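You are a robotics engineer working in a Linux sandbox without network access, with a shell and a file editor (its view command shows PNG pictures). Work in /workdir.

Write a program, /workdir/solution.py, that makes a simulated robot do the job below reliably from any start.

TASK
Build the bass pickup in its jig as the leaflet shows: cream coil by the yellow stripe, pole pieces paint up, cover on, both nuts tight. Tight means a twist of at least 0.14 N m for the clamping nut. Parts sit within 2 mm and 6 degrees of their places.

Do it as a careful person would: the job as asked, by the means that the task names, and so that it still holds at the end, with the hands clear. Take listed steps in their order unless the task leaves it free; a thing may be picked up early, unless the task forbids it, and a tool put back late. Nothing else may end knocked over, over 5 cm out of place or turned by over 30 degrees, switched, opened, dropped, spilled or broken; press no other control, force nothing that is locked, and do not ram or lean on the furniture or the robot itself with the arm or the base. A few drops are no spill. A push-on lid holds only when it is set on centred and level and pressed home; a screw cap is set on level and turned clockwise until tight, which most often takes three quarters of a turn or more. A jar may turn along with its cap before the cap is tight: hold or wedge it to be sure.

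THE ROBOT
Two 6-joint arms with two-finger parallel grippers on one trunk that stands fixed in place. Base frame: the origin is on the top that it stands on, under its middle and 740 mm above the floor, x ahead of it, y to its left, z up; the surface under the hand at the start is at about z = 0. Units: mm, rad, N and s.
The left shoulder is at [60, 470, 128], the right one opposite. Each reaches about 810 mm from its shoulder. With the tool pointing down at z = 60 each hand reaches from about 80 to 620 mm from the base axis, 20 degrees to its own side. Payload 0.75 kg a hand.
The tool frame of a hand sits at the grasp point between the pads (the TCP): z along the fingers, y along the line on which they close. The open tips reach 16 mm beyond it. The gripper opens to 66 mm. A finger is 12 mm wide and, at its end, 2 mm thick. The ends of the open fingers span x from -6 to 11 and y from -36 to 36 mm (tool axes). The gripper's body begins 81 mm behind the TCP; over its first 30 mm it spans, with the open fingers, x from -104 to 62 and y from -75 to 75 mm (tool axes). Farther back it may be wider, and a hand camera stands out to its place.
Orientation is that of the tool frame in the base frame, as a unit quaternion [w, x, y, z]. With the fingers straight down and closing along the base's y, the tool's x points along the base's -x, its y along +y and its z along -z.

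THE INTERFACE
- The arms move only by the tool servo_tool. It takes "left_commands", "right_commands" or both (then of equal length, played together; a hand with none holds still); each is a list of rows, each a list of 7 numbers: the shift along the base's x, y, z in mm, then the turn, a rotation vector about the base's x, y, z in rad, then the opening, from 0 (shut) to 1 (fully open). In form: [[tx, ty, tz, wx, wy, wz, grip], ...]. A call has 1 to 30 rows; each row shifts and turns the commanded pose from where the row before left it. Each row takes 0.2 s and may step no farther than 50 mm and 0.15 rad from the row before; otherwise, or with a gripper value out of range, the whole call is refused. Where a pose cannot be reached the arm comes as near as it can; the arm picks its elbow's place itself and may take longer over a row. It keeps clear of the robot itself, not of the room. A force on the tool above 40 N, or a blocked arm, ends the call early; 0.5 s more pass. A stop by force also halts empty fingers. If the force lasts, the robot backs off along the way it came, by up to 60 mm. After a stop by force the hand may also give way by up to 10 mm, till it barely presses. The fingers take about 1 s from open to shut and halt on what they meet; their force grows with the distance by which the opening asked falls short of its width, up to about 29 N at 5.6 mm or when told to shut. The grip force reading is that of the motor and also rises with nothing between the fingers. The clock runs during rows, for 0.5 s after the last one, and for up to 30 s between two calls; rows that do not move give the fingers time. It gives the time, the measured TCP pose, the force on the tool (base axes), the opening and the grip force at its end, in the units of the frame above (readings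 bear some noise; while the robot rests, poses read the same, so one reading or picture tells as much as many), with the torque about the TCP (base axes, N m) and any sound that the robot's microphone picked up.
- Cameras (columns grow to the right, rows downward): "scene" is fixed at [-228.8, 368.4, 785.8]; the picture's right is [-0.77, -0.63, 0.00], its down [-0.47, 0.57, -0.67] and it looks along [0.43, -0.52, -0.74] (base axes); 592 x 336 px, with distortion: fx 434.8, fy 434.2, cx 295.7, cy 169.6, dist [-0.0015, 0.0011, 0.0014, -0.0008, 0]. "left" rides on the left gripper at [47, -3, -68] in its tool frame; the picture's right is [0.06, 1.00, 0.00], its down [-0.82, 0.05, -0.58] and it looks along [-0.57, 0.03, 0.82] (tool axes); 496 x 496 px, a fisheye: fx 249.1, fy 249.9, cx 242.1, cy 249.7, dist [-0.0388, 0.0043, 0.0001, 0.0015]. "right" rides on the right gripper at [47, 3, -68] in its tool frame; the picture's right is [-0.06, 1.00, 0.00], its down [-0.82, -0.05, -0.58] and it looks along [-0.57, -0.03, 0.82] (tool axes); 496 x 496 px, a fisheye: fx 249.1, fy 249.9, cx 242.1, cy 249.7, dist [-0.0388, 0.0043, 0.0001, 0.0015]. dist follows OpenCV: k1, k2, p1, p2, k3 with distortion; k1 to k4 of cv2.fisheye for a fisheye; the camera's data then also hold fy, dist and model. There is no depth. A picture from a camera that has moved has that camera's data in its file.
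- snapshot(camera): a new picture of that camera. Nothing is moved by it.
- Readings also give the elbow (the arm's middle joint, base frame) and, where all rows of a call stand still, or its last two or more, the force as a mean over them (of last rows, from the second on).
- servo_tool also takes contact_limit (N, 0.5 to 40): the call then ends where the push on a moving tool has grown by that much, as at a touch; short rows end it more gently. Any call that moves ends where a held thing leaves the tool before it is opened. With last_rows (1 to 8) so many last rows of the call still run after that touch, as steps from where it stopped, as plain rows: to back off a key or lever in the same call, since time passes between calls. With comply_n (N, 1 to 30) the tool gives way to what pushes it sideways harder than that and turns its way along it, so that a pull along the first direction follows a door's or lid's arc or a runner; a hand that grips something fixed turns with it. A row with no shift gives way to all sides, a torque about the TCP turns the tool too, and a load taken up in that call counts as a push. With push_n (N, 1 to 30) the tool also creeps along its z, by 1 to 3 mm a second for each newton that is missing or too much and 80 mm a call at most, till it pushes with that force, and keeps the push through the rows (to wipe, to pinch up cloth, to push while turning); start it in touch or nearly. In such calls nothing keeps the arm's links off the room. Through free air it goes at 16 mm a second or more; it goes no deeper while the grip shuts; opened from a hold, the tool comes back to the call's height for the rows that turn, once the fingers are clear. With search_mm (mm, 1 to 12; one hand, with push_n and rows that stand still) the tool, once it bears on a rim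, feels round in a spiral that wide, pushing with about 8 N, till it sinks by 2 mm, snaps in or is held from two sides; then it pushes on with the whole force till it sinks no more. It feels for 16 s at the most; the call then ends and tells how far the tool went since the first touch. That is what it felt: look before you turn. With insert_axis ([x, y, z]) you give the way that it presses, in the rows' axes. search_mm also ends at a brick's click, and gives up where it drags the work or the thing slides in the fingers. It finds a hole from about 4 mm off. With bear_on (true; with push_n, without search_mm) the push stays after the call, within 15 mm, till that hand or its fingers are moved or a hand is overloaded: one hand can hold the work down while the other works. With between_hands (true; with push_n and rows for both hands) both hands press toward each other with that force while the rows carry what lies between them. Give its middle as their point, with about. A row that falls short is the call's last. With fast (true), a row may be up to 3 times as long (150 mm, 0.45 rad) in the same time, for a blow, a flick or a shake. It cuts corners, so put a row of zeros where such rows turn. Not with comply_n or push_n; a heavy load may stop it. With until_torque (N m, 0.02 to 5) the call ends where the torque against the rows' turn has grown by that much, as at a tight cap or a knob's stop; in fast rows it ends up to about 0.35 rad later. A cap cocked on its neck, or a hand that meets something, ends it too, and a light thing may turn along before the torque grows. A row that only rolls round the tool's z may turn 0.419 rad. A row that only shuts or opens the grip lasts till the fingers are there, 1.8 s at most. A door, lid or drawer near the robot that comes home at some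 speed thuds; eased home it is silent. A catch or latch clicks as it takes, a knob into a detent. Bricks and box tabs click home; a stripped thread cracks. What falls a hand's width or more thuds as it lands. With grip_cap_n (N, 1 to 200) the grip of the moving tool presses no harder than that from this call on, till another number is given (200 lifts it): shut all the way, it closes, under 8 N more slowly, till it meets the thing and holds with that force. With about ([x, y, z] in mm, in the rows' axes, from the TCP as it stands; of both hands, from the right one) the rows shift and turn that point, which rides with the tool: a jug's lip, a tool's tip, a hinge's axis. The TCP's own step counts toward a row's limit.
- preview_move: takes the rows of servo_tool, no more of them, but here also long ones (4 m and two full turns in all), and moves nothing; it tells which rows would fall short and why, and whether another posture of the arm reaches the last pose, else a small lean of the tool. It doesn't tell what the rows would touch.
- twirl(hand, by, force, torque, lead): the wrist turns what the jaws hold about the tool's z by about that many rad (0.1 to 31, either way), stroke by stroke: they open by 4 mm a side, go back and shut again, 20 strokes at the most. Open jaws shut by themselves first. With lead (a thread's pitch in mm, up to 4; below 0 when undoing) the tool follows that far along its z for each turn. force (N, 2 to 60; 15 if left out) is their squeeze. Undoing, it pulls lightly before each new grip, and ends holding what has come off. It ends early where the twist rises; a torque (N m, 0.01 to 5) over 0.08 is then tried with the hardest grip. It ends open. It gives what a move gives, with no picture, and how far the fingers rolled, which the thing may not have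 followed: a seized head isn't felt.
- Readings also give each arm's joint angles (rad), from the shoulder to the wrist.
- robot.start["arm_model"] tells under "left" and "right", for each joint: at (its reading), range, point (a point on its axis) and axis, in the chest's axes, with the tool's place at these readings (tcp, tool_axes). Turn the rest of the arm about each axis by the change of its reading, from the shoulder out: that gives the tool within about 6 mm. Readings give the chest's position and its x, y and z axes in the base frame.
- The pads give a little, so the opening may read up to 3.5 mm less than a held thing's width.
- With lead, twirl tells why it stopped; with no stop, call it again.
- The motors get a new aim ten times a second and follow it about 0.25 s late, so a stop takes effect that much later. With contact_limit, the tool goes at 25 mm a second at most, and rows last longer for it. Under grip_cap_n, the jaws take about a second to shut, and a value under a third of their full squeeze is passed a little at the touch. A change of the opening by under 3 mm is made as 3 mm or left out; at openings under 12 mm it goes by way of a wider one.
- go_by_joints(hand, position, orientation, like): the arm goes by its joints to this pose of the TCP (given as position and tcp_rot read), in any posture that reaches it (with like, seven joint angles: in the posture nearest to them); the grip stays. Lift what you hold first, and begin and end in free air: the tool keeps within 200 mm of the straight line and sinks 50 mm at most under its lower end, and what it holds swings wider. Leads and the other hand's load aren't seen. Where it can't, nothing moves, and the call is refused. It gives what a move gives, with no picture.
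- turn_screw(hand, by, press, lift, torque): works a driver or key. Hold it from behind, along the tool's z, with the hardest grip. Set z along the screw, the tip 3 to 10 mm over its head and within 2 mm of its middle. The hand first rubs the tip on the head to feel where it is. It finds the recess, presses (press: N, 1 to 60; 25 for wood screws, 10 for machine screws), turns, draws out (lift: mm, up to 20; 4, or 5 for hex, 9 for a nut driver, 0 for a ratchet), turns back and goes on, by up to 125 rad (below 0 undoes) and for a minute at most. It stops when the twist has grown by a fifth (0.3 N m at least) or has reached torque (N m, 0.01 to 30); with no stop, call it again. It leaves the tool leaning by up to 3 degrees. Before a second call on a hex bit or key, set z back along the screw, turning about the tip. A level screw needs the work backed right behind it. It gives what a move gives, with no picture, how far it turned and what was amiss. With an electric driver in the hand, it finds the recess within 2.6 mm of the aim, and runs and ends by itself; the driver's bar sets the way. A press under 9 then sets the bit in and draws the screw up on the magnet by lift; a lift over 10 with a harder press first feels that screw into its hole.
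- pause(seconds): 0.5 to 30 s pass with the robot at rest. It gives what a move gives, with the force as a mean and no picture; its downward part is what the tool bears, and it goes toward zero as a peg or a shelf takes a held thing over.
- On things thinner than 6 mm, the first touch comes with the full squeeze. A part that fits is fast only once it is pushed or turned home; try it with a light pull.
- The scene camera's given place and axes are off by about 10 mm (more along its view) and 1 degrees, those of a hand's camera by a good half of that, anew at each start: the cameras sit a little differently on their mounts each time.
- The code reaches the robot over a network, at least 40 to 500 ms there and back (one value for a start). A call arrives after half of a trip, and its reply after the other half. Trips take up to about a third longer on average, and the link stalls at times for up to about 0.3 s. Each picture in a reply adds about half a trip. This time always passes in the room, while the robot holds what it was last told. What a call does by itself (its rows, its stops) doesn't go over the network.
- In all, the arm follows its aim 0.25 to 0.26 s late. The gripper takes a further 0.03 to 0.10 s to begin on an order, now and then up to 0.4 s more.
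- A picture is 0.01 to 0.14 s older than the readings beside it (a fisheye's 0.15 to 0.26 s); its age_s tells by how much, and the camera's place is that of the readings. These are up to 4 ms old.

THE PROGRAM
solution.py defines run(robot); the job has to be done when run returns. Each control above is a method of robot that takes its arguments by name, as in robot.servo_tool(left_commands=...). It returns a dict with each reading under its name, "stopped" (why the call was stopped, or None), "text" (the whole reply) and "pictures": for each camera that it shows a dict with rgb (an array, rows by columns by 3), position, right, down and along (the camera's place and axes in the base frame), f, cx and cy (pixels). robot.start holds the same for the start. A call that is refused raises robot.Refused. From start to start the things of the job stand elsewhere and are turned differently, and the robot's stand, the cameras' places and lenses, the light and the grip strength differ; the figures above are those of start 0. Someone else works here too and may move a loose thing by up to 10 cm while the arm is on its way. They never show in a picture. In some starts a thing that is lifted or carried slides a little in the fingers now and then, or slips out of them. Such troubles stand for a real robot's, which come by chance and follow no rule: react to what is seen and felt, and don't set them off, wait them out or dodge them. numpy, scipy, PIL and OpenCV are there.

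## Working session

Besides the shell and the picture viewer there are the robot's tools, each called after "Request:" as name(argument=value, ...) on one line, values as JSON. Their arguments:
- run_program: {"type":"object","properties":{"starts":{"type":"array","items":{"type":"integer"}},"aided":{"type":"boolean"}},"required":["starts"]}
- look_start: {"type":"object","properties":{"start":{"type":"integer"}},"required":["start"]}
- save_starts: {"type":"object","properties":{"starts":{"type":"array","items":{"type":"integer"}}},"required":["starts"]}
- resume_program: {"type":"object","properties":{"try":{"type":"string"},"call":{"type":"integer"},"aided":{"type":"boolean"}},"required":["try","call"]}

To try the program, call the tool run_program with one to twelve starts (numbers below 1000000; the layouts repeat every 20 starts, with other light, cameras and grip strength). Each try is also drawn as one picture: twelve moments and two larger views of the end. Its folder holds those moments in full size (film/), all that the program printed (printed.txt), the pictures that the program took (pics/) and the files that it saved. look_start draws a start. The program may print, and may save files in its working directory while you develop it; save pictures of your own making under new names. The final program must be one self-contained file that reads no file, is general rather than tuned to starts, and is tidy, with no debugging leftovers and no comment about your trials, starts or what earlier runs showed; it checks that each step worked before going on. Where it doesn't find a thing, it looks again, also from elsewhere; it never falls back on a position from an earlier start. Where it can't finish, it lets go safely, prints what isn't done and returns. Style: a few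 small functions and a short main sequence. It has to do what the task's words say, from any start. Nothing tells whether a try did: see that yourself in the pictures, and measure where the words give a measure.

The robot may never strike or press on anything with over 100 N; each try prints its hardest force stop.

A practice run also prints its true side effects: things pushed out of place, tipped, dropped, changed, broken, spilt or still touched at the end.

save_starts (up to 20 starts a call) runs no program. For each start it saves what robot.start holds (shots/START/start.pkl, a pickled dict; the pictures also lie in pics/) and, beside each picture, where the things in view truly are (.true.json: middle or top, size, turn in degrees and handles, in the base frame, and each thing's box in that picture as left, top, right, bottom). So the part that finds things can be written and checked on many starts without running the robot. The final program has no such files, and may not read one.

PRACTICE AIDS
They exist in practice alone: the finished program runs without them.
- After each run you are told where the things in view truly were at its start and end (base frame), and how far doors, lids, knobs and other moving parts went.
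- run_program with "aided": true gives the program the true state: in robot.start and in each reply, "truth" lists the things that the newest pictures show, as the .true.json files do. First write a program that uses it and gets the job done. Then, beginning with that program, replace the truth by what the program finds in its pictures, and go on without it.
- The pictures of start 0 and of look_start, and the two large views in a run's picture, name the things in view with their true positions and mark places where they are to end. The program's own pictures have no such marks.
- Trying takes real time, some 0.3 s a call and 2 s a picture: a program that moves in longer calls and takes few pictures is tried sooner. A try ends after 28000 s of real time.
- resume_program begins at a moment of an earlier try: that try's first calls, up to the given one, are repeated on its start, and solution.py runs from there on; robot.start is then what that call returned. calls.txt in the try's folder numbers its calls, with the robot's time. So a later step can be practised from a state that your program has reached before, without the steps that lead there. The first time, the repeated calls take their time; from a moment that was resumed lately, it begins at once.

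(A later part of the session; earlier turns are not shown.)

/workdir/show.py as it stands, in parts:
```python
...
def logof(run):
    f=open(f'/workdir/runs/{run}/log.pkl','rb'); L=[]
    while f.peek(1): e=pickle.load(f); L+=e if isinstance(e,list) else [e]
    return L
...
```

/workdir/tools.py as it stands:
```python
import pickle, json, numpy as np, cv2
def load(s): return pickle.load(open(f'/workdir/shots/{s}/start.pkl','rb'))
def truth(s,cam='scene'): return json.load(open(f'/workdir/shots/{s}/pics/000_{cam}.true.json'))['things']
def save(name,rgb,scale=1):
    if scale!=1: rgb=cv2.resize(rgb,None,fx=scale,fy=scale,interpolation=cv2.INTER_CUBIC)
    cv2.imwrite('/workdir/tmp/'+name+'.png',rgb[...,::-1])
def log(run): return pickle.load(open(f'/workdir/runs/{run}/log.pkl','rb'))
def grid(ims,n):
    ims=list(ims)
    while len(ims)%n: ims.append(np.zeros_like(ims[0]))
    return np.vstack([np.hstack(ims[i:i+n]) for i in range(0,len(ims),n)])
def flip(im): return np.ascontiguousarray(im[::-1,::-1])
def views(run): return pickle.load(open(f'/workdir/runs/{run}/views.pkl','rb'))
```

Request:
run_program(starts=[5,7,8,9,10,11,12,13,14,16,18,46], aided=true)

```text
start 5: the program ran to its end; ended at 1783 s after 853 calls; force stops 0; side effects: none; picture: runs/048_start5/film.png
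truly, at the start (base frame, mm): pickup baseplate middle [133.0, 185.0, 18.0], turned -90.0 degrees; pickup coil middle [205.0, 159.0, 6.0], turned -94.0 degrees; pole piece middle [17.0, -177.0, 10.0], turned -53.0 degrees; pole piece middle [122.0, -300.0, 14.0], turned -90.0 degrees; pole piece middle [143.0, -191.0, 10.0], turned 70.0 degrees; pole piece middle [-31.0, -200.0, 10.0], turned -80.0 degrees; pickup coil middle [149.0, 324.0, 6.0], turned -25.0 degrees; pole piece middle [43.0, -129.0, 10.0], turned 0.0 degrees; pole piece middle [61.0, -239.0, 10.0], turned 71.0 degrees; pole piece middle [43.0, -93.0, 10.0], turned 171.0 degrees; pole piece middle [203.0, -241.0, 10.0], turned 143.0 degrees; pickup cover middle [323.0, 186.0, 10.0], turned -121.0 degrees; clamping nut middle [233.0, -141.0, 11.0], turned 89.0 degrees; clamping nut middle [219.0, -199.0, 11.0], turned 130.0 degrees; leaflet middle [421.0, -170.0, 133.0], turned -81.0 degrees
truly, at the end (base frame, mm): pickup baseplate middle [163.0, -51.0, 32.0], turned -90.0 degrees; pickup coil middle [146.0, -50.0, 37.0], turned -90.0 degrees; pole piece middle [147.0, -41.0, 40.0], turned -45.0 degrees; pole piece middle [147.0, -22.0, 40.0], turned -75.0 degrees; pole piece middle [145.0, -79.0, 40.0], turned 74.0 degrees; pole piece middle [146.0, -60.0, 40.0], turned -75.0 degrees; pickup coil middle [179.0, -51.0, 36.0], turned 90.0 degrees; pole piece middle [179.0, -41.0, 40.0], turned 74.0 degrees; pole piece middle [179.0, -60.0, 40.0], turned 105.0 degrees; pole piece middle [179.0, -22.0, 40.0], turned -15.0 degrees; pole piece middle [179.0, -79.0, 40.0], turned 164.0 degrees; pickup cover middle [163.0, -49.0, 40.0], turned -90.0 degrees; clamping nut middle [233.0, -141.0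, 11.0], turned 89.0 degrees; clamping nut middle [163.0, -113.0, 48.0], turned -145.0 degrees; leaflet middle [421.0, -170.0, 133.0], turned -81.0 degrees
T cover 394 the cover is no longer where it was
  [677] row 1 (right hand): the held thing left the tool; the commanded pose 
  [691] row 3 (right hand): the held thing left the tool; the commanded pose 
  [704] row 3 (right hand): the held thing left the tool; the commanded pose 
  [728] row 3 (right hand): the held thing left the tool; the commanded pose 
T nut 733 no nut part is in sight and in reach
T nut 748 no nut part is in sight and in reach
T nut 764 no nut part is in sight and in reach
T nut 800 no nut part is in sight and in reach
T nut 816 no nut part is in sight and in reach
T nut 832 no nut part is in sight and in reach
Stopped because no nut part is in sight and in reach. Not built in: nut

start 7: the program ran to its end; ended at 1982 s after 927 calls; force stops 0; side effects: none; picture: runs/048_start7/film.png
truly, at the start (base frame, mm): pickup baseplate middle [283.0, 235.0, 18.0], turned -90.0 degrees; pickup coil middle [381.0, 165.0, 6.0], turned 162.0 degrees; pole piece middle [362.0, -178.0, 10.0], turned -61.0 degrees; pole piece middle [272.0, -250.0, 14.0], turned -90.0 degrees; pole piece middle [304.0, -220.0, 14.0], turned -90.0 degrees; pole piece middle [365.0, -352.0, 10.0], turned -14.0 degrees; pickup coil middle [436.0, 353.0, 6.0], turned 170.0 degrees; pole piece middle [342.0, -125.0, 10.0], turned -4.0 degrees; pole piece middle [272.0, -280.0, 14.0], turned -90.0 degrees; pole piece middle [304.0, -190.0, 14.0], turned -90.0 degrees; pole piece middle [304.0, -250.0, 14.0], turned -90.0 degrees; pickup cover middle [487.0, 208.0, 10.0], turned -94.0 degrees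; clamping nut middle [395.0, -126.0, 11.0], turned 42.0 degrees; clamping nut middle [462.0, -223.0, 11.0], turned -155.0 degrees; leaflet middle [649.0, -71.0, 133.0], turned -87.0 degrees
truly, at the end (base frame, mm): pickup baseplate middle [313.0, -1.0, 32.0], turned -90.0 degrees; pickup coil middle [296.0, -1.0, 37.0], turned -90.0 degrees; pole piece middle [297.0, -10.0, 40.0], turned -15.0 degrees; pole piece middle [297.0, 28.0, 40.0], turned 165.0 degrees; pole piece middle [297.0, 9.0, 40.0], turned 165.0 degrees; pole piece middle [297.0, -29.0, 40.0], turned -45.0 degrees; pickup coil middle [329.0, -1.0, 36.0], turned -90.0 degrees; pole piece middle [330.0, -29.0, 40.0], turned -105.0 degrees; pole piece middle [330.0, -10.0, 40.0], turned -165.0 degrees; pole piece middle [329.0, 9.0, 40.0], turned 165.0 degrees; pole piece middle [329.0, 28.0, 40.0], turned -165.0 degrees; pickup cover middle [313.0, 1.0, 40.0], turned -90.0 degrees; clamping nut middle [313.0, -63.0, 48.0], turned 43.0 degrees; clamping nut middle [313.0, 63.0, 48.0], turned -118.0 degrees
  [667] row 3 (right hand): the held thing left the tool; the commanded pose 
  [682] row 3 (right hand): the held thing left the tool; the commanded pose

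start 8: the program ran to its end; ended at 2063 s after 1052 calls; force stops 0; side effects: none; picture: runs/048_start8/film.png
truly, at the start (base frame, mm): pickup baseplate middle [283.0, 235.0, 18.0], turned -90.0 degrees; pickup coil middle [417.0, 2.0, 6.0], turned 115.0 degrees; pole piece middle [272.0, -190.0, 14.0], turned -90.0 degrees; pole piece middle [139.0, -233.0, 10.0], turned -138.0 degrees; pole piece middle [365.0, -195.0, 10.0], turned -155.0 degrees; pole piece middle [337.0, -353.0, 10.0], turned 80.0 degrees; pickup coil middle [386.0, 213.0, 6.0], turned -5.0 degrees; pole piece middle [76.0, -216.0, 10.0], turned -82.0 degrees; pole piece middle [221.0, -213.0, 10.0], turned -144.0 degrees; pole piece middle [412.0, -106.0, 10.0], turned 156.0 degrees; pole piece middle [182.0, -230.0, 10.0], turned 100.0 degrees; pickup cover middle [497.0, 197.0, 10.0], turned 87.0 degrees; clamping nut middle [337.0, -148.0, 11.0], turned -106.0 degrees; clamping nut middle [386.0, -347.0, 11.0], turned -157.0 degrees; leaflet middle [619.0, -108.0, 133.0], turned -90.0 degrees
truly, at the end (base frame, mm): pickup baseplate middle [313.0, -1.0, 32.0], turned -90.0 degrees; pickup coil middle [296.0, 0.0, 37.0], turned 90.0 degrees; pole piece middle [297.0, 28.0, 40.0], turned 164.0 degrees; pole piece middle [296.0, 9.0, 40.0], turned 105.0 degrees; pole piece middle [296.0, -10.0, 40.0], turned -106.0 degrees; pole piece middle [296.0, -29.0, 40.0], turned 45.0 degrees; pickup coil middle [329.0, -1.0, 36.0], turned 90.0 degrees; pole piece middle [329.0, 9.0, 40.0], turned 135.0 degrees; pole piece middle [329.0, -29.0, 40.0], turned 105.0 degrees; pole piece middle [329.0, 28.0, 40.0], turned -165.0 degrees; pole piece middle [329.0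, -10.0, 40.0], turned -15.0 degrees; pickup cover middle [313.0, 1.0, 40.0], turned -91.0 degrees; clamping nut middle [313.0, 63.0, 48.0], turned -125.0 degrees; clamping nut middle [313.0, -63.0, 48.0], turned 176.0 degrees
T blue 306 the pole has shifted in the fingers
T cover 507 the jig can't be made out

start 9: the program ran to its end; ended at 406 s after 226 calls; force stops 0; side effects: none; picture: runs/048_start9/film.png
truly, at the start (base frame, mm): pickup baseplate middle [133.0, 235.0, 18.0], turned -90.0 degrees; pickup coil middle [80.0, 51.0, 6.0], turned 82.0 degrees; pole piece middle [154.0, -190.0, 14.0], turned -166.0 degrees; pole piece middle [97.0, -223.0, 10.0], turned -22.0 degrees; pole piece middle [-32.0, -101.0, 10.0], turned -162.0 degrees; pole piece middle [154.0, -280.0, 14.0], turned -90.0 degrees; pickup coil middle [178.0, 349.0, 6.0], turned -5.0 degrees; pole piece middle [133.0, -104.0, 10.0], turned 35.0 degrees; pole piece middle [23.0, -165.0, 10.0], turned 82.0 degrees; pole piece middle [207.0, -146.0, 10.0], turned 40.0 degrees; pole piece middle [41.0, -216.0, 10.0], turned -20.0 degrees; pickup cover middle [304.0, 224.0, 10.0], turned 95.0 degrees; clamping nut middle [266.0, -142.0, 11.0], turned -102.0 degrees; clamping nut middle [369.0, -278.0, 11.0], turned 75.0 degrees; leaflet middle [475.0, -20.0, 133.0], turned -94.0 degrees
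truly, at the end (base frame, mm): pickup baseplate middle [163.0, 0.0, 32.0], turned -90.0 degrees; pickup coil middle [80.0, 51.0, 6.0], turned 82.0 degrees; pole piece middle [154.0, -190.0, 14.0], turned -166.0 degrees; pole piece middle [97.0, -223.0, 10.0], turned -22.0 degrees; pole piece middle [-32.0, -101.0, 10.0], turned -162.0 degrees; pole piece middle [154.0, -280.0, 14.0], turned -90.0 degrees; pickup coil middle [178.0, 349.0, 6.0], turned -5.0 degrees; pole piece middle [133.0, -104.0, 10.0], turned 35.0 degrees; pole piece middle [23.0, -165.0, 10.0], turned 82.0 degrees; pole piece middle [207.0, -146.0, 10.0], turned 40.0 degrees; pole piece middle [41.0, -216.0, 10.0], turned -20.0 degrees; pickup cover middle [304.0, 224.0, 10.0], turned 95.0 degrees; clamping nut middle [266.0, -142.0, 11.0], turned -102.0 degrees; clamping nut middle [369.0, -278.0, 11.0], turned 75.0 degrees
T cream 121 no cream part is in sight and in reach
T cream 137 no cream part is in sight and in reach
T cream 154 no cream part is in sight and in reach
T cream 171 no cream part is in sight and in reach
T cream 188 no cream part is in sight and in reach
T cream 205 no cream part is in sight and in reach
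Stopped because no cream part is in sight and in reach. Not built in: cream, black, blue, blue, blue, blue, red, red, red, red, cover, nut, nut

start 10: the program ran to its end; ended at 1399 s after 727 calls; force stops 0; side effects: none; picture: runs/048_start10/film.png
truly, at the start (base frame, mm): pickup baseplate middle [133.0, 185.0, 18.0], turned -90.0 degrees; pickup coil middle [206.0, 109.0, 6.0], turned -131.0 degrees; pole piece middle [36.0, -207.0, 10.0], turned -116.0 degrees; pole piece middle [191.0, -404.0, 10.0], turned 70.0 degrees; pole piece middle [9.0, -289.0, 10.0], turned -138.0 degrees; pickup coil middle [175.0, 325.0, 6.0], turned -117.0 degrees; pole piece middle [47.0, -270.0, 10.0], turned 28.0 degrees; pole piece middle [236.0, -296.0, 10.0], turned -121.0 degrees; pole piece middle [63.0, -62.0, 10.0], turned -147.0 degrees; pole piece middle [183.0, -289.0, 10.0], turned 154.0 degrees; pickup cover middle [348.0, 212.0, 10.0], turned 59.0 degrees; clamping nut middle [261.0, -224.0, 11.0], turned -135.0 degrees; clamping nut middle [254.0, -345.0, 11.0], turned 103.0 degrees; leaflet middle [406.0, -102.0, 133.0], turned -89.0 degrees
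truly, at the end (base frame, mm): pickup baseplate middle [163.0, -51.0, 32.0], turned -90.0 degrees; pickup coil middle [147.0, -51.0, 36.0], turned -90.0 degrees; pole piece middle [148.0, -79.0, 40.0], turned -105.0 degrees; pole piece middle [147.0, -22.0, 40.0], turned 135.0 degrees; pole piece middle [147.0, -60.0, 40.0], turned 105.0 degrees; pole piece middle [147.0, -41.0, 40.0], turned -165.0 degrees; pickup coil middle [180.0, -50.0, 37.0], turned 90.0 degrees; pole piece middle [180.0, -41.0, 40.0], turned 45.0 degrees; pole piece middle [180.0, -79.0, 40.0], turned -165.0 degrees; pole piece middle [180.0, -22.0, 40.0], turned 15.0 degrees; pole piece middle [180.0, -60.0, 40.0], turned 75.0 degrees; pickup cover middle [164.0, -49.0, 40.0], turned 90.0 degrees; clamping nut middle [261.0, -224.0, 11.0], turned -135.0 degrees; clamping nut middle [163.0, -113.0, 48.0], turned -138.0 degrees; leaflet middle [406.0, -102.0, 133.0], turned -89.0 degrees
  [622] row 3 (right hand): the held thing left the tool; the commanded pose 
T nut 627 no nut part is in sight and in reach
T nut 642 no nut part is in sight and in reach
T nut 658 no nut part is in sight and in reach
T nut 674 no nut part is in sight and in reach
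T nut 690 no nut part is in sight and in reach
T nut 706 no nut part is in sight and in reach
Stopped because no nut part is in sight and in reach. Not built in: nut

start 11: the program ran to its end; ended at 1378 s after 842 calls; force stops 0; side effects: none; picture: runs/048_start11/film.png
truly, at the start (base frame, mm): pickup baseplate middle [283.0, 235.0, 18.0], turned -90.0 degrees; pickup coil middle [441.0, 13.0, 6.0], turned -69.0 degrees; pole piece middle [197.0, -69.0, 10.0], turned 88.0 degrees; pole piece middle [125.0, -156.0, 10.0], turned -173.0 degrees; pole piece middle [329.0, -255.0, 10.0], turned -59.0 degrees; pole piece middle [362.0, -376.0, 10.0], turned 98.0 degrees; pickup coil middle [371.0, 249.0, 6.0], turned 139.0 degrees; pole piece middle [180.0, -234.0, 10.0], turned 0.0 degrees; pole piece middle [218.0, -371.0, 10.0], turned 95.0 degrees; pole piece middle [315.0, -160.0, 10.0], turned 151.0 degrees; pole piece middle [355.0, -190.0, 10.0], turned 139.0 degrees; pickup cover middle [467.0, 153.0, 10.0], turned -86.0 degrees; clamping nut middle [434.0, -138.0, 11.0], turned -4.0 degrees; clamping nut middle [383.0, -241.0, 11.0], turned -95.0 degrees; leaflet middle [641.0, 48.0, 133.0], turned -87.0 degrees
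truly, at the end (base frame, mm): pickup baseplate middle [313.0, 0.0, 32.0], turned -90.0 degrees; pickup coil middle [297.0, 0.0, 36.0], turned -90.0 degrees; pole piece middle [197.0, -69.0, 10.0], turned 88.0 degrees; pole piece middle [125.0, -156.0, 10.0], turned -173.0 degrees; pole piece middle [329.0, -255.0, 10.0], turned -59.0 degrees; pole piece middle [362.0, -376.0, 10.0], turned 98.0 degrees; pickup coil middle [330.0, 0.0, 36.0], turned 90.0 degrees; pole piece middle [331.0, -9.0, 40.0], turned -106.0 degrees; pole piece middle [218.0, -371.0, 10.0], turned 95.0 degrees; pole piece middle [370.0, -159.0, 10.0], turned 135.0 degrees; pole piece middle [330.0, -29.0, 40.0], turned 46.0 degrees; pickup cover middle [467.0, 153.0, 10.0], turned -86.0 degrees; clamping nut middle [434.0, -138.0, 11.0], turned -4.0 degrees; clamping nut middle [383.0, -241.0, 11.0], turned -95.0 degrees
  [143] row 4 (left hand): the held thing left the tool; the commanded pose i
T cream 144 the arm met something on its way
T blue 288 the pole does not sit in its place
T blue 373 the pole would not go into its seat
T blue 471 the pole would not go into its seat
T blue 539 the pole has shifted in the fingers
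T blue 634 the pole would not go into its seat
T blue 735 the pole would not go into its seat
Stopped because the pole would not go into its seat. Not built in: blue, blue, blue, red, red, red, red, cover, nut, nut

start 12: the program ran to its end; ended at 1652 s after 924 calls; force stops 0; side effects: none; picture: runs/048_start12/film.png
truly, at the start (base frame, mm): pickup baseplate middle [283.0, 235.0, 18.0], turned -90.0 degrees; pickup coil middle [352.0, 172.0, 6.0], turned -69.0 degrees; pole piece middle [412.0, -97.0, 10.0], turned 144.0 degrees; pole piece middle [246.0, -242.0, 10.0], turned 145.0 degrees; pole piece middle [205.0, -210.0, 10.0], turned 39.0 degrees; pole piece middle [139.0, -162.0, 10.0], turned -112.0 degrees; pickup coil middle [363.0, 284.0, 6.0], turned -90.0 degrees; pole piece middle [375.0, -247.0, 10.0], turned -10.0 degrees; pole piece middle [222.0, -125.0, 10.0], turned -34.0 degrees; pole piece middle [174.0, -129.0, 10.0], turned 168.0 degrees; pole piece middle [270.0, -349.0, 10.0], turned -80.0 degrees; pickup cover middle [444.0, 278.0, 10.0], turned -107.0 degrees; clamping nut middle [454.0, -198.0, 11.0], turned -70.0 degrees; leaflet middle [651.0, 27.0, 133.0], turned -89.0 degrees
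truly, at the end (base frame, mm): pickup baseplate middle [313.0, -1.0, 32.0], turned -90.0 degrees; pickup coil middle [296.0, 0.0, 36.0], turned 90.0 degrees; pole piece middle [296.0, -10.0, 40.0], turned 15.0 degrees; pole piece middle [297.0, 28.0, 40.0], turned -106.0 degrees; pole piece middle [296.0, -29.0, 40.0], turned -15.0 degrees; pole piece middle [297.0, 9.0, 40.0], turned 135.0 degrees; pickup coil middle [330.0, -1.0, 36.0], turned 90.0 degrees; pole piece middle [330.0, -10.0, 40.0], turned -106.0 degrees; pole piece middle [329.0, 9.0, 40.0], turned -165.0 degrees; pole piece middle [330.0, 28.0, 40.0], turned 105.0 degrees; pole piece middle [329.0, -29.0, 40.0], turned -165.0 degrees; pickup cover middle [313.0, 1.0, 40.0], turned -90.0 degrees; clamping nut middle [313.0, 63.0, 48.0], turned 167.0 degrees; clamping nut middle [313.0, -63.0, 48.0], turned 105.0 degrees
T red 389 the pole would not go into its seat

start 13: the program ran to its end; ended at 727 s after 457 calls; force stops 0; side effects: none; picture: runs/048_start13/film.png
truly, at the start (base frame, mm): pickup baseplate middle [183.0, 235.0, 18.0], turned -90.0 degrees; pickup coil middle [390.0, 66.0, 6.0], turned 93.0 degrees; pole piece middle [6.0, -75.0, 10.0], turned -115.0 degrees; pole piece middle [139.0, -332.0, 10.0], turned 70.0 degrees; pole piece middle [126.0, -151.0, 10.0], turned 142.0 degrees; pole piece middle [263.0, -301.0, 10.0], turned -73.0 degrees; pickup coil middle [280.0, 338.0, 6.0], turned -108.0 degrees; pole piece middle [-2.0, -248.0, 10.0], turned 15.0 degrees; pole piece middle [234.0, -422.0, 10.0], turned -104.0 degrees; pole piece middle [204.0, -190.0, 14.0], turned -90.0 degrees; pole piece middle [31.0, -183.0, 10.0], turned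 -94.0 degrees; pickup cover middle [358.0, 225.0, 10.0], turned -86.0 degrees; clamping nut middle [231.0, -155.0, 11.0], turned -161.0 degrees; clamping nut middle [381.0, -170.0, 11.0], turned 134.0 degrees; leaflet middle [553.0, -35.0, 133.0], turned -95.0 degrees
truly, at the end (base frame, mm): pickup baseplate middle [213.0, -1.0, 32.0], turned -90.0 degrees; pickup coil middle [196.0, 0.0, 36.0], turned -90.0 degrees; pole piece middle [6.0, -76.0, 10.0], turned -115.0 degrees; pole piece middle [196.0, 9.0, 40.0], turned -65.0 degrees; pole piece middle [196.0, -10.0, 40.0], turned -169.0 degrees; pole piece middle [196.0, -29.0, 40.0], turned -58.0 degrees; pickup coil middle [229.0, 0.0, 36.0], turned -90.0 degrees; pole piece middle [229.0, 9.0, 40.0], turned 45.0 degrees; pole piece middle [229.0, 28.0, 40.0], turned 151.0 degrees; pole piece middle [229.0, -29.0, 40.0], turned -120.0 degrees; pole piece middle [229.0, -10.0, 40.0], turned -46.0 degrees; pickup cover middle [358.0, 225.0, 10.0], turned -86.0 degrees; clamping nut middle [231.0, -155.0, 11.0], turned -161.0 degrees; clamping nut middle [381.0, -170.0, 11.0], turned 134.0 degrees
T blue 197 the pole has shifted in the fingers
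T red 419 no clear way leads to a pose
T red 451 no clear way leads to a pose
T red 451 no clear way leads to a pose
T red 451 no clear way leads to a pose
T red 451 no clear way leads to a pose
T red 451 no clear way leads to a pose
Stopped because no clear way leads to a pose. Not built in: red, cover, nut, nut
While withdrawing: no clear way leads to a pose

start 14: the program ran to its end; ended at 2341 s after 1280 calls; force stops 0; side effects: none; picture: runs/048_start14/film.png
truly, at the start (base frame, mm): pickup baseplate middle [183.0, 285.0, 18.0], turned -90.0 degrees; pickup coil middle [302.0, 229.0, 6.0], turned 87.0 degrees; pole piece middle [143.0, -134.0, 10.0], turned -109.0 degrees; pole piece middle [70.0, -115.0, 10.0], turned -47.0 degrees; pole piece middle [71.0, 6.0, 10.0], turned 42.0 degrees; pole piece middle [204.0, -230.0, 14.0], turned -90.0 degrees; pickup coil middle [327.0, 424.0, 6.0], turned 15.0 degrees; pole piece middle [15.0, -79.0, 10.0], turned 154.0 degrees; pole piece middle [251.0, -277.0, 10.0], turned 167.0 degrees; pole piece middle [242.0, -76.0, 10.0], turned 123.0 degrees; pole piece middle [263.0, -140.0, 10.0], turned 147.0 degrees; pickup cover middle [439.0, 315.0, 10.0], turned -8.0 degrees; clamping nut middle [369.0, -69.0, 11.0], turned 95.0 degrees; clamping nut middle [311.0, -83.0, 11.0], turned 128.0 degrees; leaflet middle [522.0, -17.0, 133.0], turned -88.0 degrees
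truly, at the end (base frame, mm): pickup baseplate middle [213.0, 49.0, 32.0], turned -90.0 degrees; pickup coil middle [197.0, 50.0, 39.0], turned 90.0 degrees; pole piece middle [197.0, 60.0, 40.0], turned -16.0 degrees; pole piece middle [197.0, 41.0, 40.0], turned -16.0 degrees; pole piece middle [197.0, 79.0, 40.0], turned -45.0 degrees; pole piece middle [196.0, 22.0, 40.0], turned -166.0 degrees; pickup coil middle [230.0, 50.0, 37.0], turned -90.0 degrees; pole piece middle [230.0, 79.0, 40.0], turned 45.0 degrees; pole piece middle [230.0, 22.0, 40.0], turned 74.0 degrees; pole piece middle [230.0, 60.0, 40.0], turned 15.0 degrees; pole piece middle [230.0, 41.0, 40.0], turned 135.0 degrees; pickup cover middle [213.0, 51.0, 40.0], turned -91.0 degrees; clamping nut middle [213.0, -13.0, 48.0], turned 173.0 degrees; clamping nut middle [213.0, 113.0, 48.0], turned 162.0 degrees
  [124] row 4 (left hand): the held thing left the tool; the commanded pose i
T cream 125 the arm met something on its way
T blue 286 the pole would not go into its seat
  [396] row 13 (right hand): the held thing left the tool; the commanded pose
T blue 397 the arm met something on its way
T blue 432 the pole has shifted in the fingers
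  [721] row 6 (right hand): the held thing left the tool; the commanded pose 
T nut 722 the arm met something on its way
  [996] row 7 (right hand): the held thing left the tool; the commanded pose 
T nut 997 the arm met something on its way
  [1255] row 3 (left hand): the held thing left the tool; the commanded pose i

start 16: the program ran to its end; ended at 2029 s after 1034 calls; force stops 0; side effects: none; picture: runs/048_start16/film.png
truly, at the start (base frame, mm): pickup baseplate middle [233.0, 235.0, 18.0], turned -90.0 degrees; pickup coil middle [281.0, 128.0, 6.0], turned -6.0 degrees; pole piece middle [148.0, -142.0, 10.0], turned 43.0 degrees; pole piece middle [128.0, -239.0, 10.0], turned -136.0 degrees; pickup coil middle [318.0, 220.0, 6.0], turned -52.0 degrees; pole piece middle [170.0, -52.0, 10.0], turned 35.0 degrees; pole piece middle [196.0, -260.0, 10.0], turned 158.0 degrees; pole piece middle [165.0, -183.0, 10.0], turned -71.0 degrees; pole piece middle [179.0, -296.0, 5.0], turned 95.0 degrees; pickup cover middle [436.0, 222.0, 10.0], turned -70.0 degrees; clamping nut middle [309.0, -162.0, 11.0], turned -76.0 degrees; clamping nut middle [314.0, -256.0, 11.0], turned -64.0 degrees; leaflet middle [496.0, -113.0, 133.0], turned -82.0 degrees
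truly, at the end (base frame, mm): pickup baseplate middle [263.0, -1.0, 32.0], turned -90.0 degrees; pickup coil middle [246.0, 0.0, 37.0], turned -90.0 degrees; pole piece middle [246.0, 28.0, 40.0], turned 15.0 degrees; pole piece middle [246.0, 9.0, 40.0], turned -165.0 degrees; pole piece middle [246.0, -10.0, 40.0], turned 74.0 degrees; pole piece middle [246.0, -29.0, 40.0], turned -135.0 degrees; pickup coil middle [279.0, -1.0, 36.0], turned -90.0 degrees; pole piece middle [279.0, -10.0, 40.0], turned 74.0 degrees; pole piece middle [279.0, 9.0, 40.0], turned -106.0 degrees; pole piece middle [279.0, -29.0, 40.0], turned -75.0 degrees; pole piece middle [279.0, 28.0, 40.0], turned 74.0 degrees; pickup cover middle [263.0, 1.0, 40.0], turned -90.0 degrees; clamping nut middle [263.0, 63.0, 48.0], turned -30.0 degrees; clamping nut middle [263.0, -63.0, 48.0], turned -128.0 degrees; leaflet middle [496.0, -113.0, 133.0], turned -82.0 degrees
  [731] row 3 (right hand): the held thing left the tool; the commanded pose 
  [770] row 5 (right hand): the held thing left the tool; the commanded pose 
T nut 771 the arm met something on its way

start 18: the program ran to its end; ended at 2272 s after 1128 calls; force stops 0; side effects: none; picture: runs/048_start18/film.png
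truly, at the start (base frame, mm): pickup baseplate middle [83.0, 235.0, 18.0], turned -90.0 degrees; pickup coil middle [208.0, 132.0, 6.0], turned 140.0 degrees; pole piece middle [-7.0, -145.0, 10.0], turned 33.0 degrees; pole piece middle [72.0, -250.0, 14.0], turned -90.0 degrees; pole piece middle [57.0, -140.0, 10.0], turned -86.0 degrees; pole piece middle [275.0, -179.0, 10.0], turned -154.0 degrees; pickup coil middle [170.0, 357.0, 6.0], turned 95.0 degrees; pole piece middle [104.0, -145.0, 5.0], turned -169.0 degrees; pole piece middle [-4.0, -344.0, 10.0], turned -124.0 degrees; pole piece middle [-68.0, -267.0, 10.0], turned -85.0 degrees; pickup cover middle [341.0, 244.0, 10.0], turned -135.0 degrees; clamping nut middle [275.0, -132.0, 11.0], turned 50.0 degrees; clamping nut middle [217.0, -267.0, 11.0], turned 177.0 degrees; leaflet middle [440.0, -74.0, 133.0], turned -96.0 degrees
truly, at the end (base frame, mm): pickup baseplate middle [113.0, -1.0, 32.0], turned -90.0 degrees; pole piece middle [96.0, 9.0, 40.0], turned 45.0 degrees; pole piece middle [96.0, 28.0, 40.0], turned -165.0 degrees; pole piece middle [96.0, -29.0, 40.0], turned -135.0 degrees; pole piece middle [96.0, -10.0, 40.0], turned 105.0 degrees; pole piece middle [129.0, 28.0, 40.0], turned 165.0 degrees; pole piece middle [129.0, 9.0, 40.0], turned 135.0 degrees; pole piece middle [129.0, -10.0, 40.0], turned 75.0 degrees; pole piece middle [130.0, -29.0, 40.0], turned -105.0 degrees; pickup cover middle [114.0, 1.0, 40.0], turned 90.0 degrees; clamping nut middle [113.0, 63.0, 48.0], turned -69.0 degrees; clamping nut middle [113.0, -63.0, 48.0], turned -148.0 degrees; leaflet middle [440.0, -74.0, 133.0], turned -96.0 degrees
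  [776] row 3 (right hand): the held thing left the tool; the commanded pose 
  [790] row 3 (right hand): the held thing left the tool; the commanded pose 
  [805] row 3 (right hand): the held thing left the tool; the commanded pose 
T nut 837 a pose is out of reach

start 46: the program ran to its end; ended at 1816 s after 1027 calls; force stops 0; side effects: none; picture: runs/048_start46/film.png
truly, at the start (base frame, mm): pickup baseplate middle [233.0, 185.0, 18.0], turned -90.0 degrees; pickup coil middle [280.0, 81.0, 6.0], turned 173.0 degrees; pole piece middle [297.0, -226.0, 5.0], turned 93.0 degrees; pole piece middle [108.0, -327.0, 10.0], turned -88.0 degrees; pole piece middle [166.0, -201.0, 10.0], turned -10.0 degrees; pole piece middle [222.0, -300.0, 14.0], turned 134.0 degrees; pickup coil middle [268.0, 339.0, 6.0], turned 155.0 degrees; pole piece middle [346.0, -77.0, 10.0], turned -162.0 degrees; pole piece middle [77.0, -249.0, 10.0], turned -102.0 degrees; pole piece middle [180.0, -158.0, 10.0], turned 106.0 degrees; pole piece middle [254.0, -300.0, 14.0], turned -90.0 degrees; pickup cover middle [376.0, 272.0, 10.0], turned 79.0 degrees; clamping nut middle [433.0, -165.0, 15.0], turned -109.0 degrees; clamping nut middle [403.0, -268.0, 11.0], turned -140.0 degrees; leaflet middle [590.0, -115.0, 133.0], turned -81.0 degrees
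truly, at the end (base frame, mm): pickup baseplate middle [263.0, -51.0, 32.0], turned -90.0 degrees; pickup coil middle [247.0, -50.0, 37.0], turned 89.0 degrees; pole piece middle [246.0, -22.0, 40.0], turned 44.0 degrees; pole piece middle [246.0, -41.0, 40.0], turned 134.0 degrees; pole piece middle [246.0, -79.0, 40.0], turned -16.0 degrees; pole piece middle [246.0, -60.0, 40.0], turned -166.0 degrees; pickup coil middle [280.0, -51.0, 36.0], turned -91.0 degrees; pole piece middle [279.0, -79.0, 40.0], turned -166.0 degrees; pole piece middle [279.0, -41.0, 40.0], turned -76.0 degrees; pole piece middle [279.0, -60.0, 40.0], turned 164.0 degrees; pole piece middle [280.0, -22.0, 40.0], turned -16.0 degrees; pickup cover middle [263.0, -49.0, 40.0], turned 89.0 degrees; clamping nut middle [263.0, -113.0, 48.0], turned 97.0 degrees; clamping nut middle [263.0, 13.0, 48.0], turned 73.0 degrees
T cover 524 the cover has shifted in the fingers
  [742] row 3 (right hand): the held thing left the tool; the commanded pose 
  [771] row 3 (right hand): the held thing left the tool; the commanded pose 
  [1018] row 3 (right hand): the held thing left the tool; the commanded pose
```

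```bash
cd /workdir; cat > hist.py <<'E'
"""python hist.py RUN name [xmin xmax]: truth history of things of that name near the jig"""
from show import *
run,name=sys.argv[1:3]; L=logof(run); last=None
for i,e in enumerate(L):
    J=e['things'][0][1][:3,3] if e['things'] else None
    if J is None: continue
    s=[((np.array(t['centre'])-np.round(J)).astype(int).tolist(),t['tilt'],t['foot_top_z']) for t in e['truth'] if name in t['name'] and np.linalg.norm((t['centre']-J)[:2])<90 and t['centre'][2]<50]
    key=[(x[0][2],x[1],x[2]) for x in s]
    if s and key!=last: print(i,e['tag'],None if e['held'] is None else e['things'][e['held']][0],s); last=key
E
for s in 14 5 7 8; do echo == $s; python hist.py 048_start$s coil | cut -c1-170 | tail -12; done
```

```text
== 14
44 184 black [([-17, -4, 36], 180, [30.0, 42.0]), ([15, -3, 45], 1, [39.0, 52.0])]
45 194 None [([-17, -3, 36], 180, [30.0, 42.0]), ([16, -3, 36], 0, [30.0, 42.0])]
162 1002 None [([-16, -3, 36], 180, [30.0, 43.0]), ([17, -3, 36], 0, [30.0, 42.0])]
165 1011 None [([-16, -3, 36], 179, [30.0, 43.0]), ([17, -3, 36], 0, [30.0, 42.0])]
166 1016 None [([-16, -3, 37], 179, [30.0, 43.0]), ([17, -3, 36], 0, [30.0, 42.0])]
169 1031 None [([-16, -3, 37], 179, [30.0, 44.0]), ([17, -3, 36], 0, [30.0, 43.0])]
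172 1052 nut [([-16, -3, 37], 179, [30.0, 44.0]), ([17, -4, 36], 1, [30.0, 43.0])]
173 1065 None [([17, -4, 36], 1, [30.0, 43.0])]
174 1070 None [([-16, -3, 37], 178, [30.0, 45.0]), ([17, -4, 36], 1, [30.0, 43.0])]
176 1080 None [([17, -4, 36], 1, [30.0, 43.0])]
179 1100 nut [([17, -4, 36], 0, [30.0, 43.0])]
184 1274 None [([-16, -3, 39], 177, [30.0, 47.0]), ([17, -3, 37], 2, [30.0, 45.0])]
== 5
31 129 cream [([-14, 0, 47], 0, [40.0, 53.0])]
32 136 None [([-13, 0, 36], 0, [30.0, 42.0])]
36 157 black [([-13, 0, 36], 0, [30.0, 42.0]), ([19, 1, 47], 1, [41.0, 54.0])]
37 165 None [([-13, 0, 36], 0, [30.0, 42.0]), ([20, 0, 36], 0, [30.0, 42.0])]
107 732 None [([-14, 1, 36], 0, [30.0, 43.0]), ([19, 0, 36], 0, [30.0, 42.0])]
109 741 None [([-14, 1, 36], 1, [30.0, 43.0]), ([19, 0, 36], 0, [30.0, 42.0])]
111 747 None [([-14, 1, 37], 1, [30.0, 43.0]), ([19, 0, 36], 0, [30.0, 42.0])]
118 776 None [([-14, 1, 37], 1, [30.0, 44.0]), ([19, 0, 36], 0, [30.0, 42.0])]
120 784 None [([-14, 1, 37], 1, [30.0, 43.0]), ([19, 0, 36], 0, [30.0, 42.0])]
126 812 None [([-14, 1, 37], 1, [30.0, 44.0]), ([19, 0, 36], 0, [30.0, 42.0])]
128 822 None [([-14, 1, 37], 1, [30.0, 44.0]), ([19, 0, 36], 0, [30.0, 43.0])]
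== 7
38 148 cream [([-20, 0, 48], 1, [41.0, 54.0])]
39 156 None [([-19, -1, 36], 0, [30.0, 42.0])]
43 176 black [([-19, -1, 36], 0, [30.0, 42.0]), ([13, 0, 47], 1, [41.0, 54.0])]
44 189 None [([-19, -1, 36], 0, [30.0, 42.0]), ([14, -1, 36], 0, [30.0, 42.0])]
116 723 nut [([-20, -1, 36], 1, [30.0, 43.0]), ([13, 0, 36], 0, [30.0, 42.0])]
117 734 None [([-20, -1, 37], 1, [30.0, 43.0]), ([13, -1, 36], 0, [30.0, 42.0])]
123 769 nut [([-20, -1, 37], 1, [30.0, 44.0]), ([13, -1, 36], 0, [30.0, 42.0])]
126 794 nut [([-20, -1, 37], 1, [30.0, 43.0]), ([13, -1, 36], 0, [30.0, 42.0])]
128 921 None [([-20, -1, 37], 1, [30.0, 44.0]), ([13, -1, 36], 0, [30.0, 42.0])]
== 8
43 163 cream [([-15, -2, 47], 1, [41.0, 54.0])]
44 172 None [([-14, -3, 36], 0, [30.0, 42.0])]
48 196 black [([-14, -3, 36], 0, [30.0, 42.0]), ([19, -1, 47], 1, [41.0, 54.0])]
49 203 None [([-14, -2, 36], 0, [30.0, 42.0]), ([19, -2, 36], 0, [30.0, 42.0])]
138 831 None [([-15, -2, 36], 0, [30.0, 43.0]), ([18, -3, 36], 0, [30.0, 42.0])]
140 842 nut [([-15, -2, 37], 1, [30.0, 43.0]), ([18, -3, 36], 0, [30.0, 42.0])]
144 869 None [([-15, -3, 37], 1, [30.0, 44.0]), ([18, -3, 36], 0, [30.0, 42.0])]
152 1046 None [([-15, -2, 37], 2, [30.0, 45.0]), ([18, -3, 36], 0, [30.0, 43.0])]
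```

```bash
cd /workdir; grep -n -A26 "checkpoint s3" runs/048_start11/log.txt | cut -c1-150; sed -n '/checkpoint t288/,/checkpoint t373/p' runs/048_start11/log.txt | cut -c1-130 | head -40;  python hist.py 048_start11 pole | cut -c1-200 | head -20
```

```text
74:checkpoint s3 call 257
75-FETCH blue right 7.3 [ 180.15 -235.97    9.96] [-0.  0.  1.] to [329.54 -11.3   30.  ] lean 10
76-[56] track blue 0.76 63 [ 0.7 -1.2 -0.1  0.   0.  -0. ]
77-[57] track blue 0.93 77 [ 0.2  0.1  0.1 -0.  -0.   0. ]
78-[58] load blue 0.55 46 [-0.2  0.   0.   0.  -0.   0. ]
79-jig  0.73 127 [-0.   1.  -0.1  0.  -0.   0.1]
80-base black 0.95 87 [ 0.6  0.9 -0.   0.   0.  -0.2]
81-[59] load blue 0.66 55 [-0.1  0.   0.  -0.  -0.   0. ]
82-jig  0.78 121 [1.  0.7 0.4 0.1 0.1 0.5]
83-base black 0.92 80 [ 1.6  1.  -0.   0.   0.  -0.6]
84-  lined up 5 [0.05 0.02] 3.1
85-  dip [-0.16  0.05 -1.17] [2.2 2.6 4.5]
86-  stir 1.5 [-0.07 -0.46 -4.56] [-5.2 -8.1  0. ]
87-  lower 1.9 [ 0.49 -0.07  2.15]
88-  lower -2.5 [ 0.56  0.06 -0.55]
89-[60] seated blue 0.75 47 [-0.5  0.7  4.  -0.1 -0.   0. ]
90-   off 4.06 jig 0.77 124 0.85
91-TROUBLE the pole does not sit in its place
92-checkpoint t288 call 288
93-[61] [62] [63] [64] STOCK cover[467,152,10] red[361,-379,10] red[197,-71,10] red[126,-157,10] red[327,-259,10] blue[316,-162,10] blue[217,-375,10] 
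94-FETCH blue right 9.4 [ 315.78 -161.57   10.03] [-0.  0.  1.] to [329.54 -11.3   30.  ] lean 10
95-[65] track blue 0.79 67 [-0.7  0.9  0.1 -0.1  0.  -0. ]
96-[66] track blue 0.82 68 [ 0.3  0.8  0.2 -0.   0.  -0. ]
97-[67] load blue 0.64 55 [ 0.4 -0.   0.   0.   0.  -0. ]
98-jig  0.86 158 [ 1.2 -0.1 -0.7  0.1 -0.1 -0.2]
99-base black 0.79 49 [ 0.5  0.2  0.  -0.   0.   0. ]
100-[68] load blue 0.47 40 [ 0.5 -0.   0.   0.   0.  -0. ]
checkpoint t288 call 288
[61] [62] [63] [64] STOCK cover[467,152,10] red[361,-379,10] red[197,-71,10] red[126,-157,10] red[327,-259,10] blue[316,-162,10] b
FETCH blue right 9.4 [ 315.78 -161.57   10.03] [-0.  0.  1.] to [329.54 -11.3   30.  ] lean 10
[65] track blue 0.79 67 [-0.7  0.9  0.1 -0.1  0.  -0. ]
[66] track blue 0.82 68 [ 0.3  0.8  0.2 -0.   0.  -0. ]
[67] load blue 0.64 55 [ 0.4 -0.   0.   0.   0.  -0. ]
jig  0.86 158 [ 1.2 -0.1 -0.7  0.1 -0.1 -0.2]
base black 0.79 49 [ 0.5  0.2  0.  -0.   0.   0. ]
[68] load blue 0.47 40 [ 0.5 -0.   0.   0.   0.  -0. ]
jig  0.80 142 [ 1.   0.1 -0.5  0.1 -0.1 -0.1]
base black 0.88 53 [ 0.5  0.1 -0.   0.   0.   0.1]
  lined up 7 [-0.03  1.14] 7.29
  dip [0.53 1.41 6.98] [ -6.4 -12.2  14.7]
  stir 1.5 [0.65 2.14 6.35] [-5.3 -7.3 13.6]
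  stir 2.2 [0.18 1.43 5.46] [-1.7 -2.5 15.9]
  stir 2.9 [0.35 0.91 4.11] [-5.8 -8.5 12.4]
  stir 3.6 [0.76 1.89 2.68] [-7.8 -9.4 11.6]
[69] load blue 0.44 38 [-2.4  0.  -0.  -0.  -0.   0. ]
jig  0.79 137 [ 1.3  0.  -0.6  0.1 -0.1 -0.1]
base black 0.82 53 [ 1.   0.4  0.  -0.   0.   0.3]
[70] load blue 0.56 48 [-2.7 -0.  -0.   0.  -0.   0. ]
jig  0.81 138 [ 1.1  0.1 -0.2  0.1 -0.1 -0.1]
base black 0.87 58 [ 0.5  0.2  0.  -0.   0.  -0. ]
  lined up 4 [-0.14  0.34] 4.17
  dip [0.16 1.67 1.5 ] [ 0.6  0.6 14.8]
  stir 1.5 [0.06 1.59 1.37] [-1.   0.  14.3]
  stir 2.2 [0.48 1.8  1.37] [-3.9 -3.8 12.3]
  stir 2.9 [0.57 1.53 1.32] [-5.3 -7.8 12.3]
  stir 3.6 [0.38 1.39 1.  ] [-5.5 -7.6 10.2]
[71] load blue 0.41 35 [-2.7  0.  -0.  -0.  -0.   0. ]
jig  0.82 150 [ 1.3 -0.1 -0.3  0.1 -0.1 -0.2]
base black 0.74 48 [ 0.6  0.6  0.  -0.   0.  -0.3]
[72] load blue 0.59 51 [-2.6  0.  -0.  -0.  -0.   0. ]
jig  0.79 137 [ 1.1 -0.  -0.3  0.1 -0.1 -0.1]
base black 0.80 52 [ 0.5 -0.1  0.  -0.   0.  -0. ]
  lined up 3 [0.2  0.15] 3.36
  dip [0.   1.05 1.02] [-5.9 -8.   9.7]
  stir 1.5 [0.23 1.43 0.96] [-5.3 -6.6 10.9]
  stir 2.2 [0.57 1.15 0.93] [-5.6 -6.4 10. ]
  stir 2.9 [1.23 2.23 0.94] [-2.8 -1.6 12.2]
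55 256 None [([16, -27, 40], 0, [30.0, 50.0])]
60 287 None [([17, -8, 40], 0, [30.0, 50.0]), ([16, -27, 40], 0, [30.0, 50.0])]
68 324 blue [([16, -8, 40], 1, [30.0, 50.0]), ([16, -27, 40], 0, [30.0, 50.0])]
69 341 blue [([16, -9, 40], 0, [30.0, 50.0]), ([16, -27, 40], 0, [30.0, 50.0])]
81 418 blue [([17, -8, 40], 3, [29.0, 50.0]), ([16, -27, 40], 0, [30.0, 50.0])]
82 436 blue [([16, -9, 40], 0, [30.0, 50.0]), ([16, -27, 40], 0, [30.0, 50.0])]
94 515 blue [([17, -7, 40], 2, [30.0, 50.0]), ([17, -27, 40], 0, [30.0, 50.0])]
95 533 blue [([16, -8, 40], 0, [30.0, 50.0]), ([17, -27, 40], 0, [30.0, 50.0])]
118 677 blue [([17, -8, 40], 1, [30.0, 50.0]), ([17, -27, 40], 0, [30.0, 50.0])]
119 695 blue [([17, -9, 40], 0, [30.0, 50.0]), ([17, -27, 40], 0, [30.0, 50.0])]
131 780 blue [([18, -8, 40], 1, [30.0, 50.0]), ([17, -26, 40], 0, [30.0, 50.0])]
132 799 blue [([17, -8, 40], 0, [30.0, 50.0]), ([17, -27, 40], 0, [30.0, 50.0])]
```

```bash
cd /workdir; for s in 5 7 8 12 14 16 18 46; do echo == $s; grep -h "nip" runs/048_start$s/log.txt | cut -c6-100; done; sed -n '/checkpoint s9/,$p' runs/048_start13/log.txt | cut -c1-170 | head -20; grep -B6 -A3 "TROUBLE" runs/048_start18/log.txt | cut -c1-150;  grep -B3 "TROUBLE the arm" runs/048_start16/log.txt | cut -c1-170
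```

```text
== 5
 [0.   0.09 0.13 0.15 0.12 0.16 0.15 0.18 0.2 ] [ 160.75 -113.98   75.2 ] 21.6
 [0.   0.2  0.22 0.16 0.01 0.08 0.05 0.23 0.28] [ 164.86 -120.91   69.27] 20.4
 [ 0.    0.17  0.05 -0.03  0.    0.11 -0.17 -0.09] [ 152.9  -126.48   73.27] 0.0
 [ 0.    0.17  0.02  0.03  0.05 -0.07] [ 146.33 -116.86   73.24] 0.0
 [ 0.    0.09 -0.02 -0.01 -0.18] [ 146.26 -113.1    72.79] 0.0
 [0.   0.27 0.24 0.1 ] [ 175.83 -113.26   75.95] 0.0
== 7
 [0.   0.1  0.08 0.06 0.12 0.11 0.15 0.19 0.16] [317.13 -61.19  73.71] 21.6
 [0.   0.19 0.13 0.23 0.22 0.2  0.09] [309.53 -50.43  76.19] 0.0
 [ 0.   -0.13  0.13  0.19  0.24  0.12] [309.23 -50.55  76.78] 0.0
 [ 0.    0.13 -0.08  0.13  0.2   0.28  0.29  0.39  0.42] [316.82  62.86  72.74] 22.0
 [ 0.    0.37  0.33  0.35  0.13  0.07  0.25  0.37 -0.05] [323.37  58.    74.03] 18.0
== 8
 [0.   0.13 0.11 0.17 0.21 0.12 0.14 0.17 0.2 ] [312.24 -62.28  72.54] 21.8
 [0.   0.17 0.19 0.13 0.02 0.19 0.26 0.2  0.23] [310.1  -69.18  69.49] 19.6
 [ 0.    0.27  0.23  0.06  0.12  0.16  0.26  0.11 -0.14] [302.39 -64.63  70.71] 17.9
 [0.   0.23 0.25 0.3  0.31 0.32 0.27 0.14 0.17] [316.21  61.91  71.9 ] 21.0
 [ 0.    0.13 -0.02  0.1   0.23  0.33  0.3   0.13  0.25] [316.83  62.02  72.58] 20.4
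== 12
 [0.   0.06 0.22 0.19 0.19 0.21 0.26 0.22 0.19] [316.2  -65.48  74.6 ] 22.1
 [ 0.    0.05 -0.15 -0.11  0.21  0.28  0.28  0.31  0.05] [313.1  -68.05  73.58] 21.1
 [0.   0.19 0.22 0.27 0.33 0.38 0.41 0.34 0.36] [316.24  60.68  72.14] 22.8
 [ 0.    0.33  0.13  0.09  0.17  0.28 -0.1   0.06  0.17] [322.7   56.62  73.89] 16.3
== 14
 [0.   0.11 0.17 0.17 0.2  0.22 0.19 0.13 0.15] [212.86  -9.47  73.23] 21.5
 [0.   0.25 0.24 0.24 0.27 0.31 0.28 0.19 0.05] [214.83 -14.4   72.18] 21.0
 [0.   0.02 0.   0.   0.04 0.07 0.11 0.1  0.13] [213.5  115.91  72.19] 21.2
 [ 0.    0.29  0.29  0.29 -0.03] [229.26 118.11  73.42] 0.0
 [0.   0.16 0.19 0.02 0.1  0.26 0.36 0.34 0.14] [217.11 113.45  72.41] 21.5
== 16
 [0.   0.11 0.17 0.16 0.08 0.19 0.15 0.17 0.24] [253.55 -65.7   72.51] 21.6
 [ 0.    0.35  0.23  0.27  0.03  0.11 -0.07  0.03] [250.16 -80.53  73.1 ] 0.0
 [0.   0.06 0.18 0.21 0.2  0.27 0.32 0.39 0.41] [256.03  59.27  71.63] 21.6
 [ 0.    0.33  0.4   0.37  0.3   0.08  0.23  0.37 -0.12] [261.88  54.85  73.35] 18.9
== 18
 [0.   0.09 0.04 0.08 0.1  0.13 0.13 0.11 0.19] [112.34 -62.57  71.88] 21.6
 [0.   0.14 0.25 0.22 0.2  0.06] [100.47 -56.85  77.14] 0.0
 [0.   0.1  0.15 0.11 0.08] [101.62 -53.84  76.7 ] 0.0
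 [0.   0.28 0.23 0.17 0.04 0.15] [102.06 -53.39  76.28] 0.0
 [0.   0.21 0.25 0.38 0.34 0.29 0.37 0.15 0.22] [115.54  68.13  71.18] 21.1
 [0.   0.03 0.02 0.18 0.33 0.33 0.14 0.13 0.21] [115.62  69.11  72.07] 20.0
== 46
 [ 0.    0.07  0.11  0.06  0.01  0.04 -0.04  0.06  0.15] [ 265.   -109.4    72.81] 21.3
 [0.   0.12 0.11 0.15 0.22 0.14 0.13 0.12 0.1 ] [ 265.46 -105.07   73.81] 21.0
 [0.   0.13 0.   0.14] [255.72 -98.09  75.63] 0.0
 [ 0.   -0.03  0.27  0.26  0.34  0.28  0.01  0.14] [ 278.83 -114.66   75.06] 0.0
 [ 0.   -0.02  0.05  0.19  0.27  0.29  0.3   0.29  0.31] [261.96  20.94  69.54] 21.6
 [0.   0.28 0.14 0.09 0.22 0.31 0.05] [254.11  27.63  75.09] 0.0
[113] seated nut 0.89 32 [0.1 0.1 0.3 0.  0.  0. ]
   off 0.32 jig 0.79 168 0.9
checkpoint s12 call 810
[114] [115] [116] [117] STOCK nut~[275,-132,11]
FETCH nut right 25.0 [ 275.12 -132.42   10.81] [-0.71 -0.71 -0.  ] to [210.   0.   0.] lean 45
[118] track nut 0.80 55 [-0.5 -1.1  0.5 -4.2  0.   0. ]
TROUBLE a pose is out of reach
checkpoint t837 call 837
[119] [120] [121] [122] STOCK nut~[274,-132,11]
[123] [124] [125] [126] STOCK nut~[274,-132,11]
[116] track nut 0.74 56 [-0.2  0.7  0.2  0.1 -0.   0. ]
[117] track nut 0.63 48 [-0.2 -0.1 -0.4  0.  -0.   0. ]
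STOP right [ 297.41 -158.98  101.25] stopped in row 5 (right hand): the held thing left the tool; the commanded pose is now the measured one
TROUBLE the arm met something on its way
```

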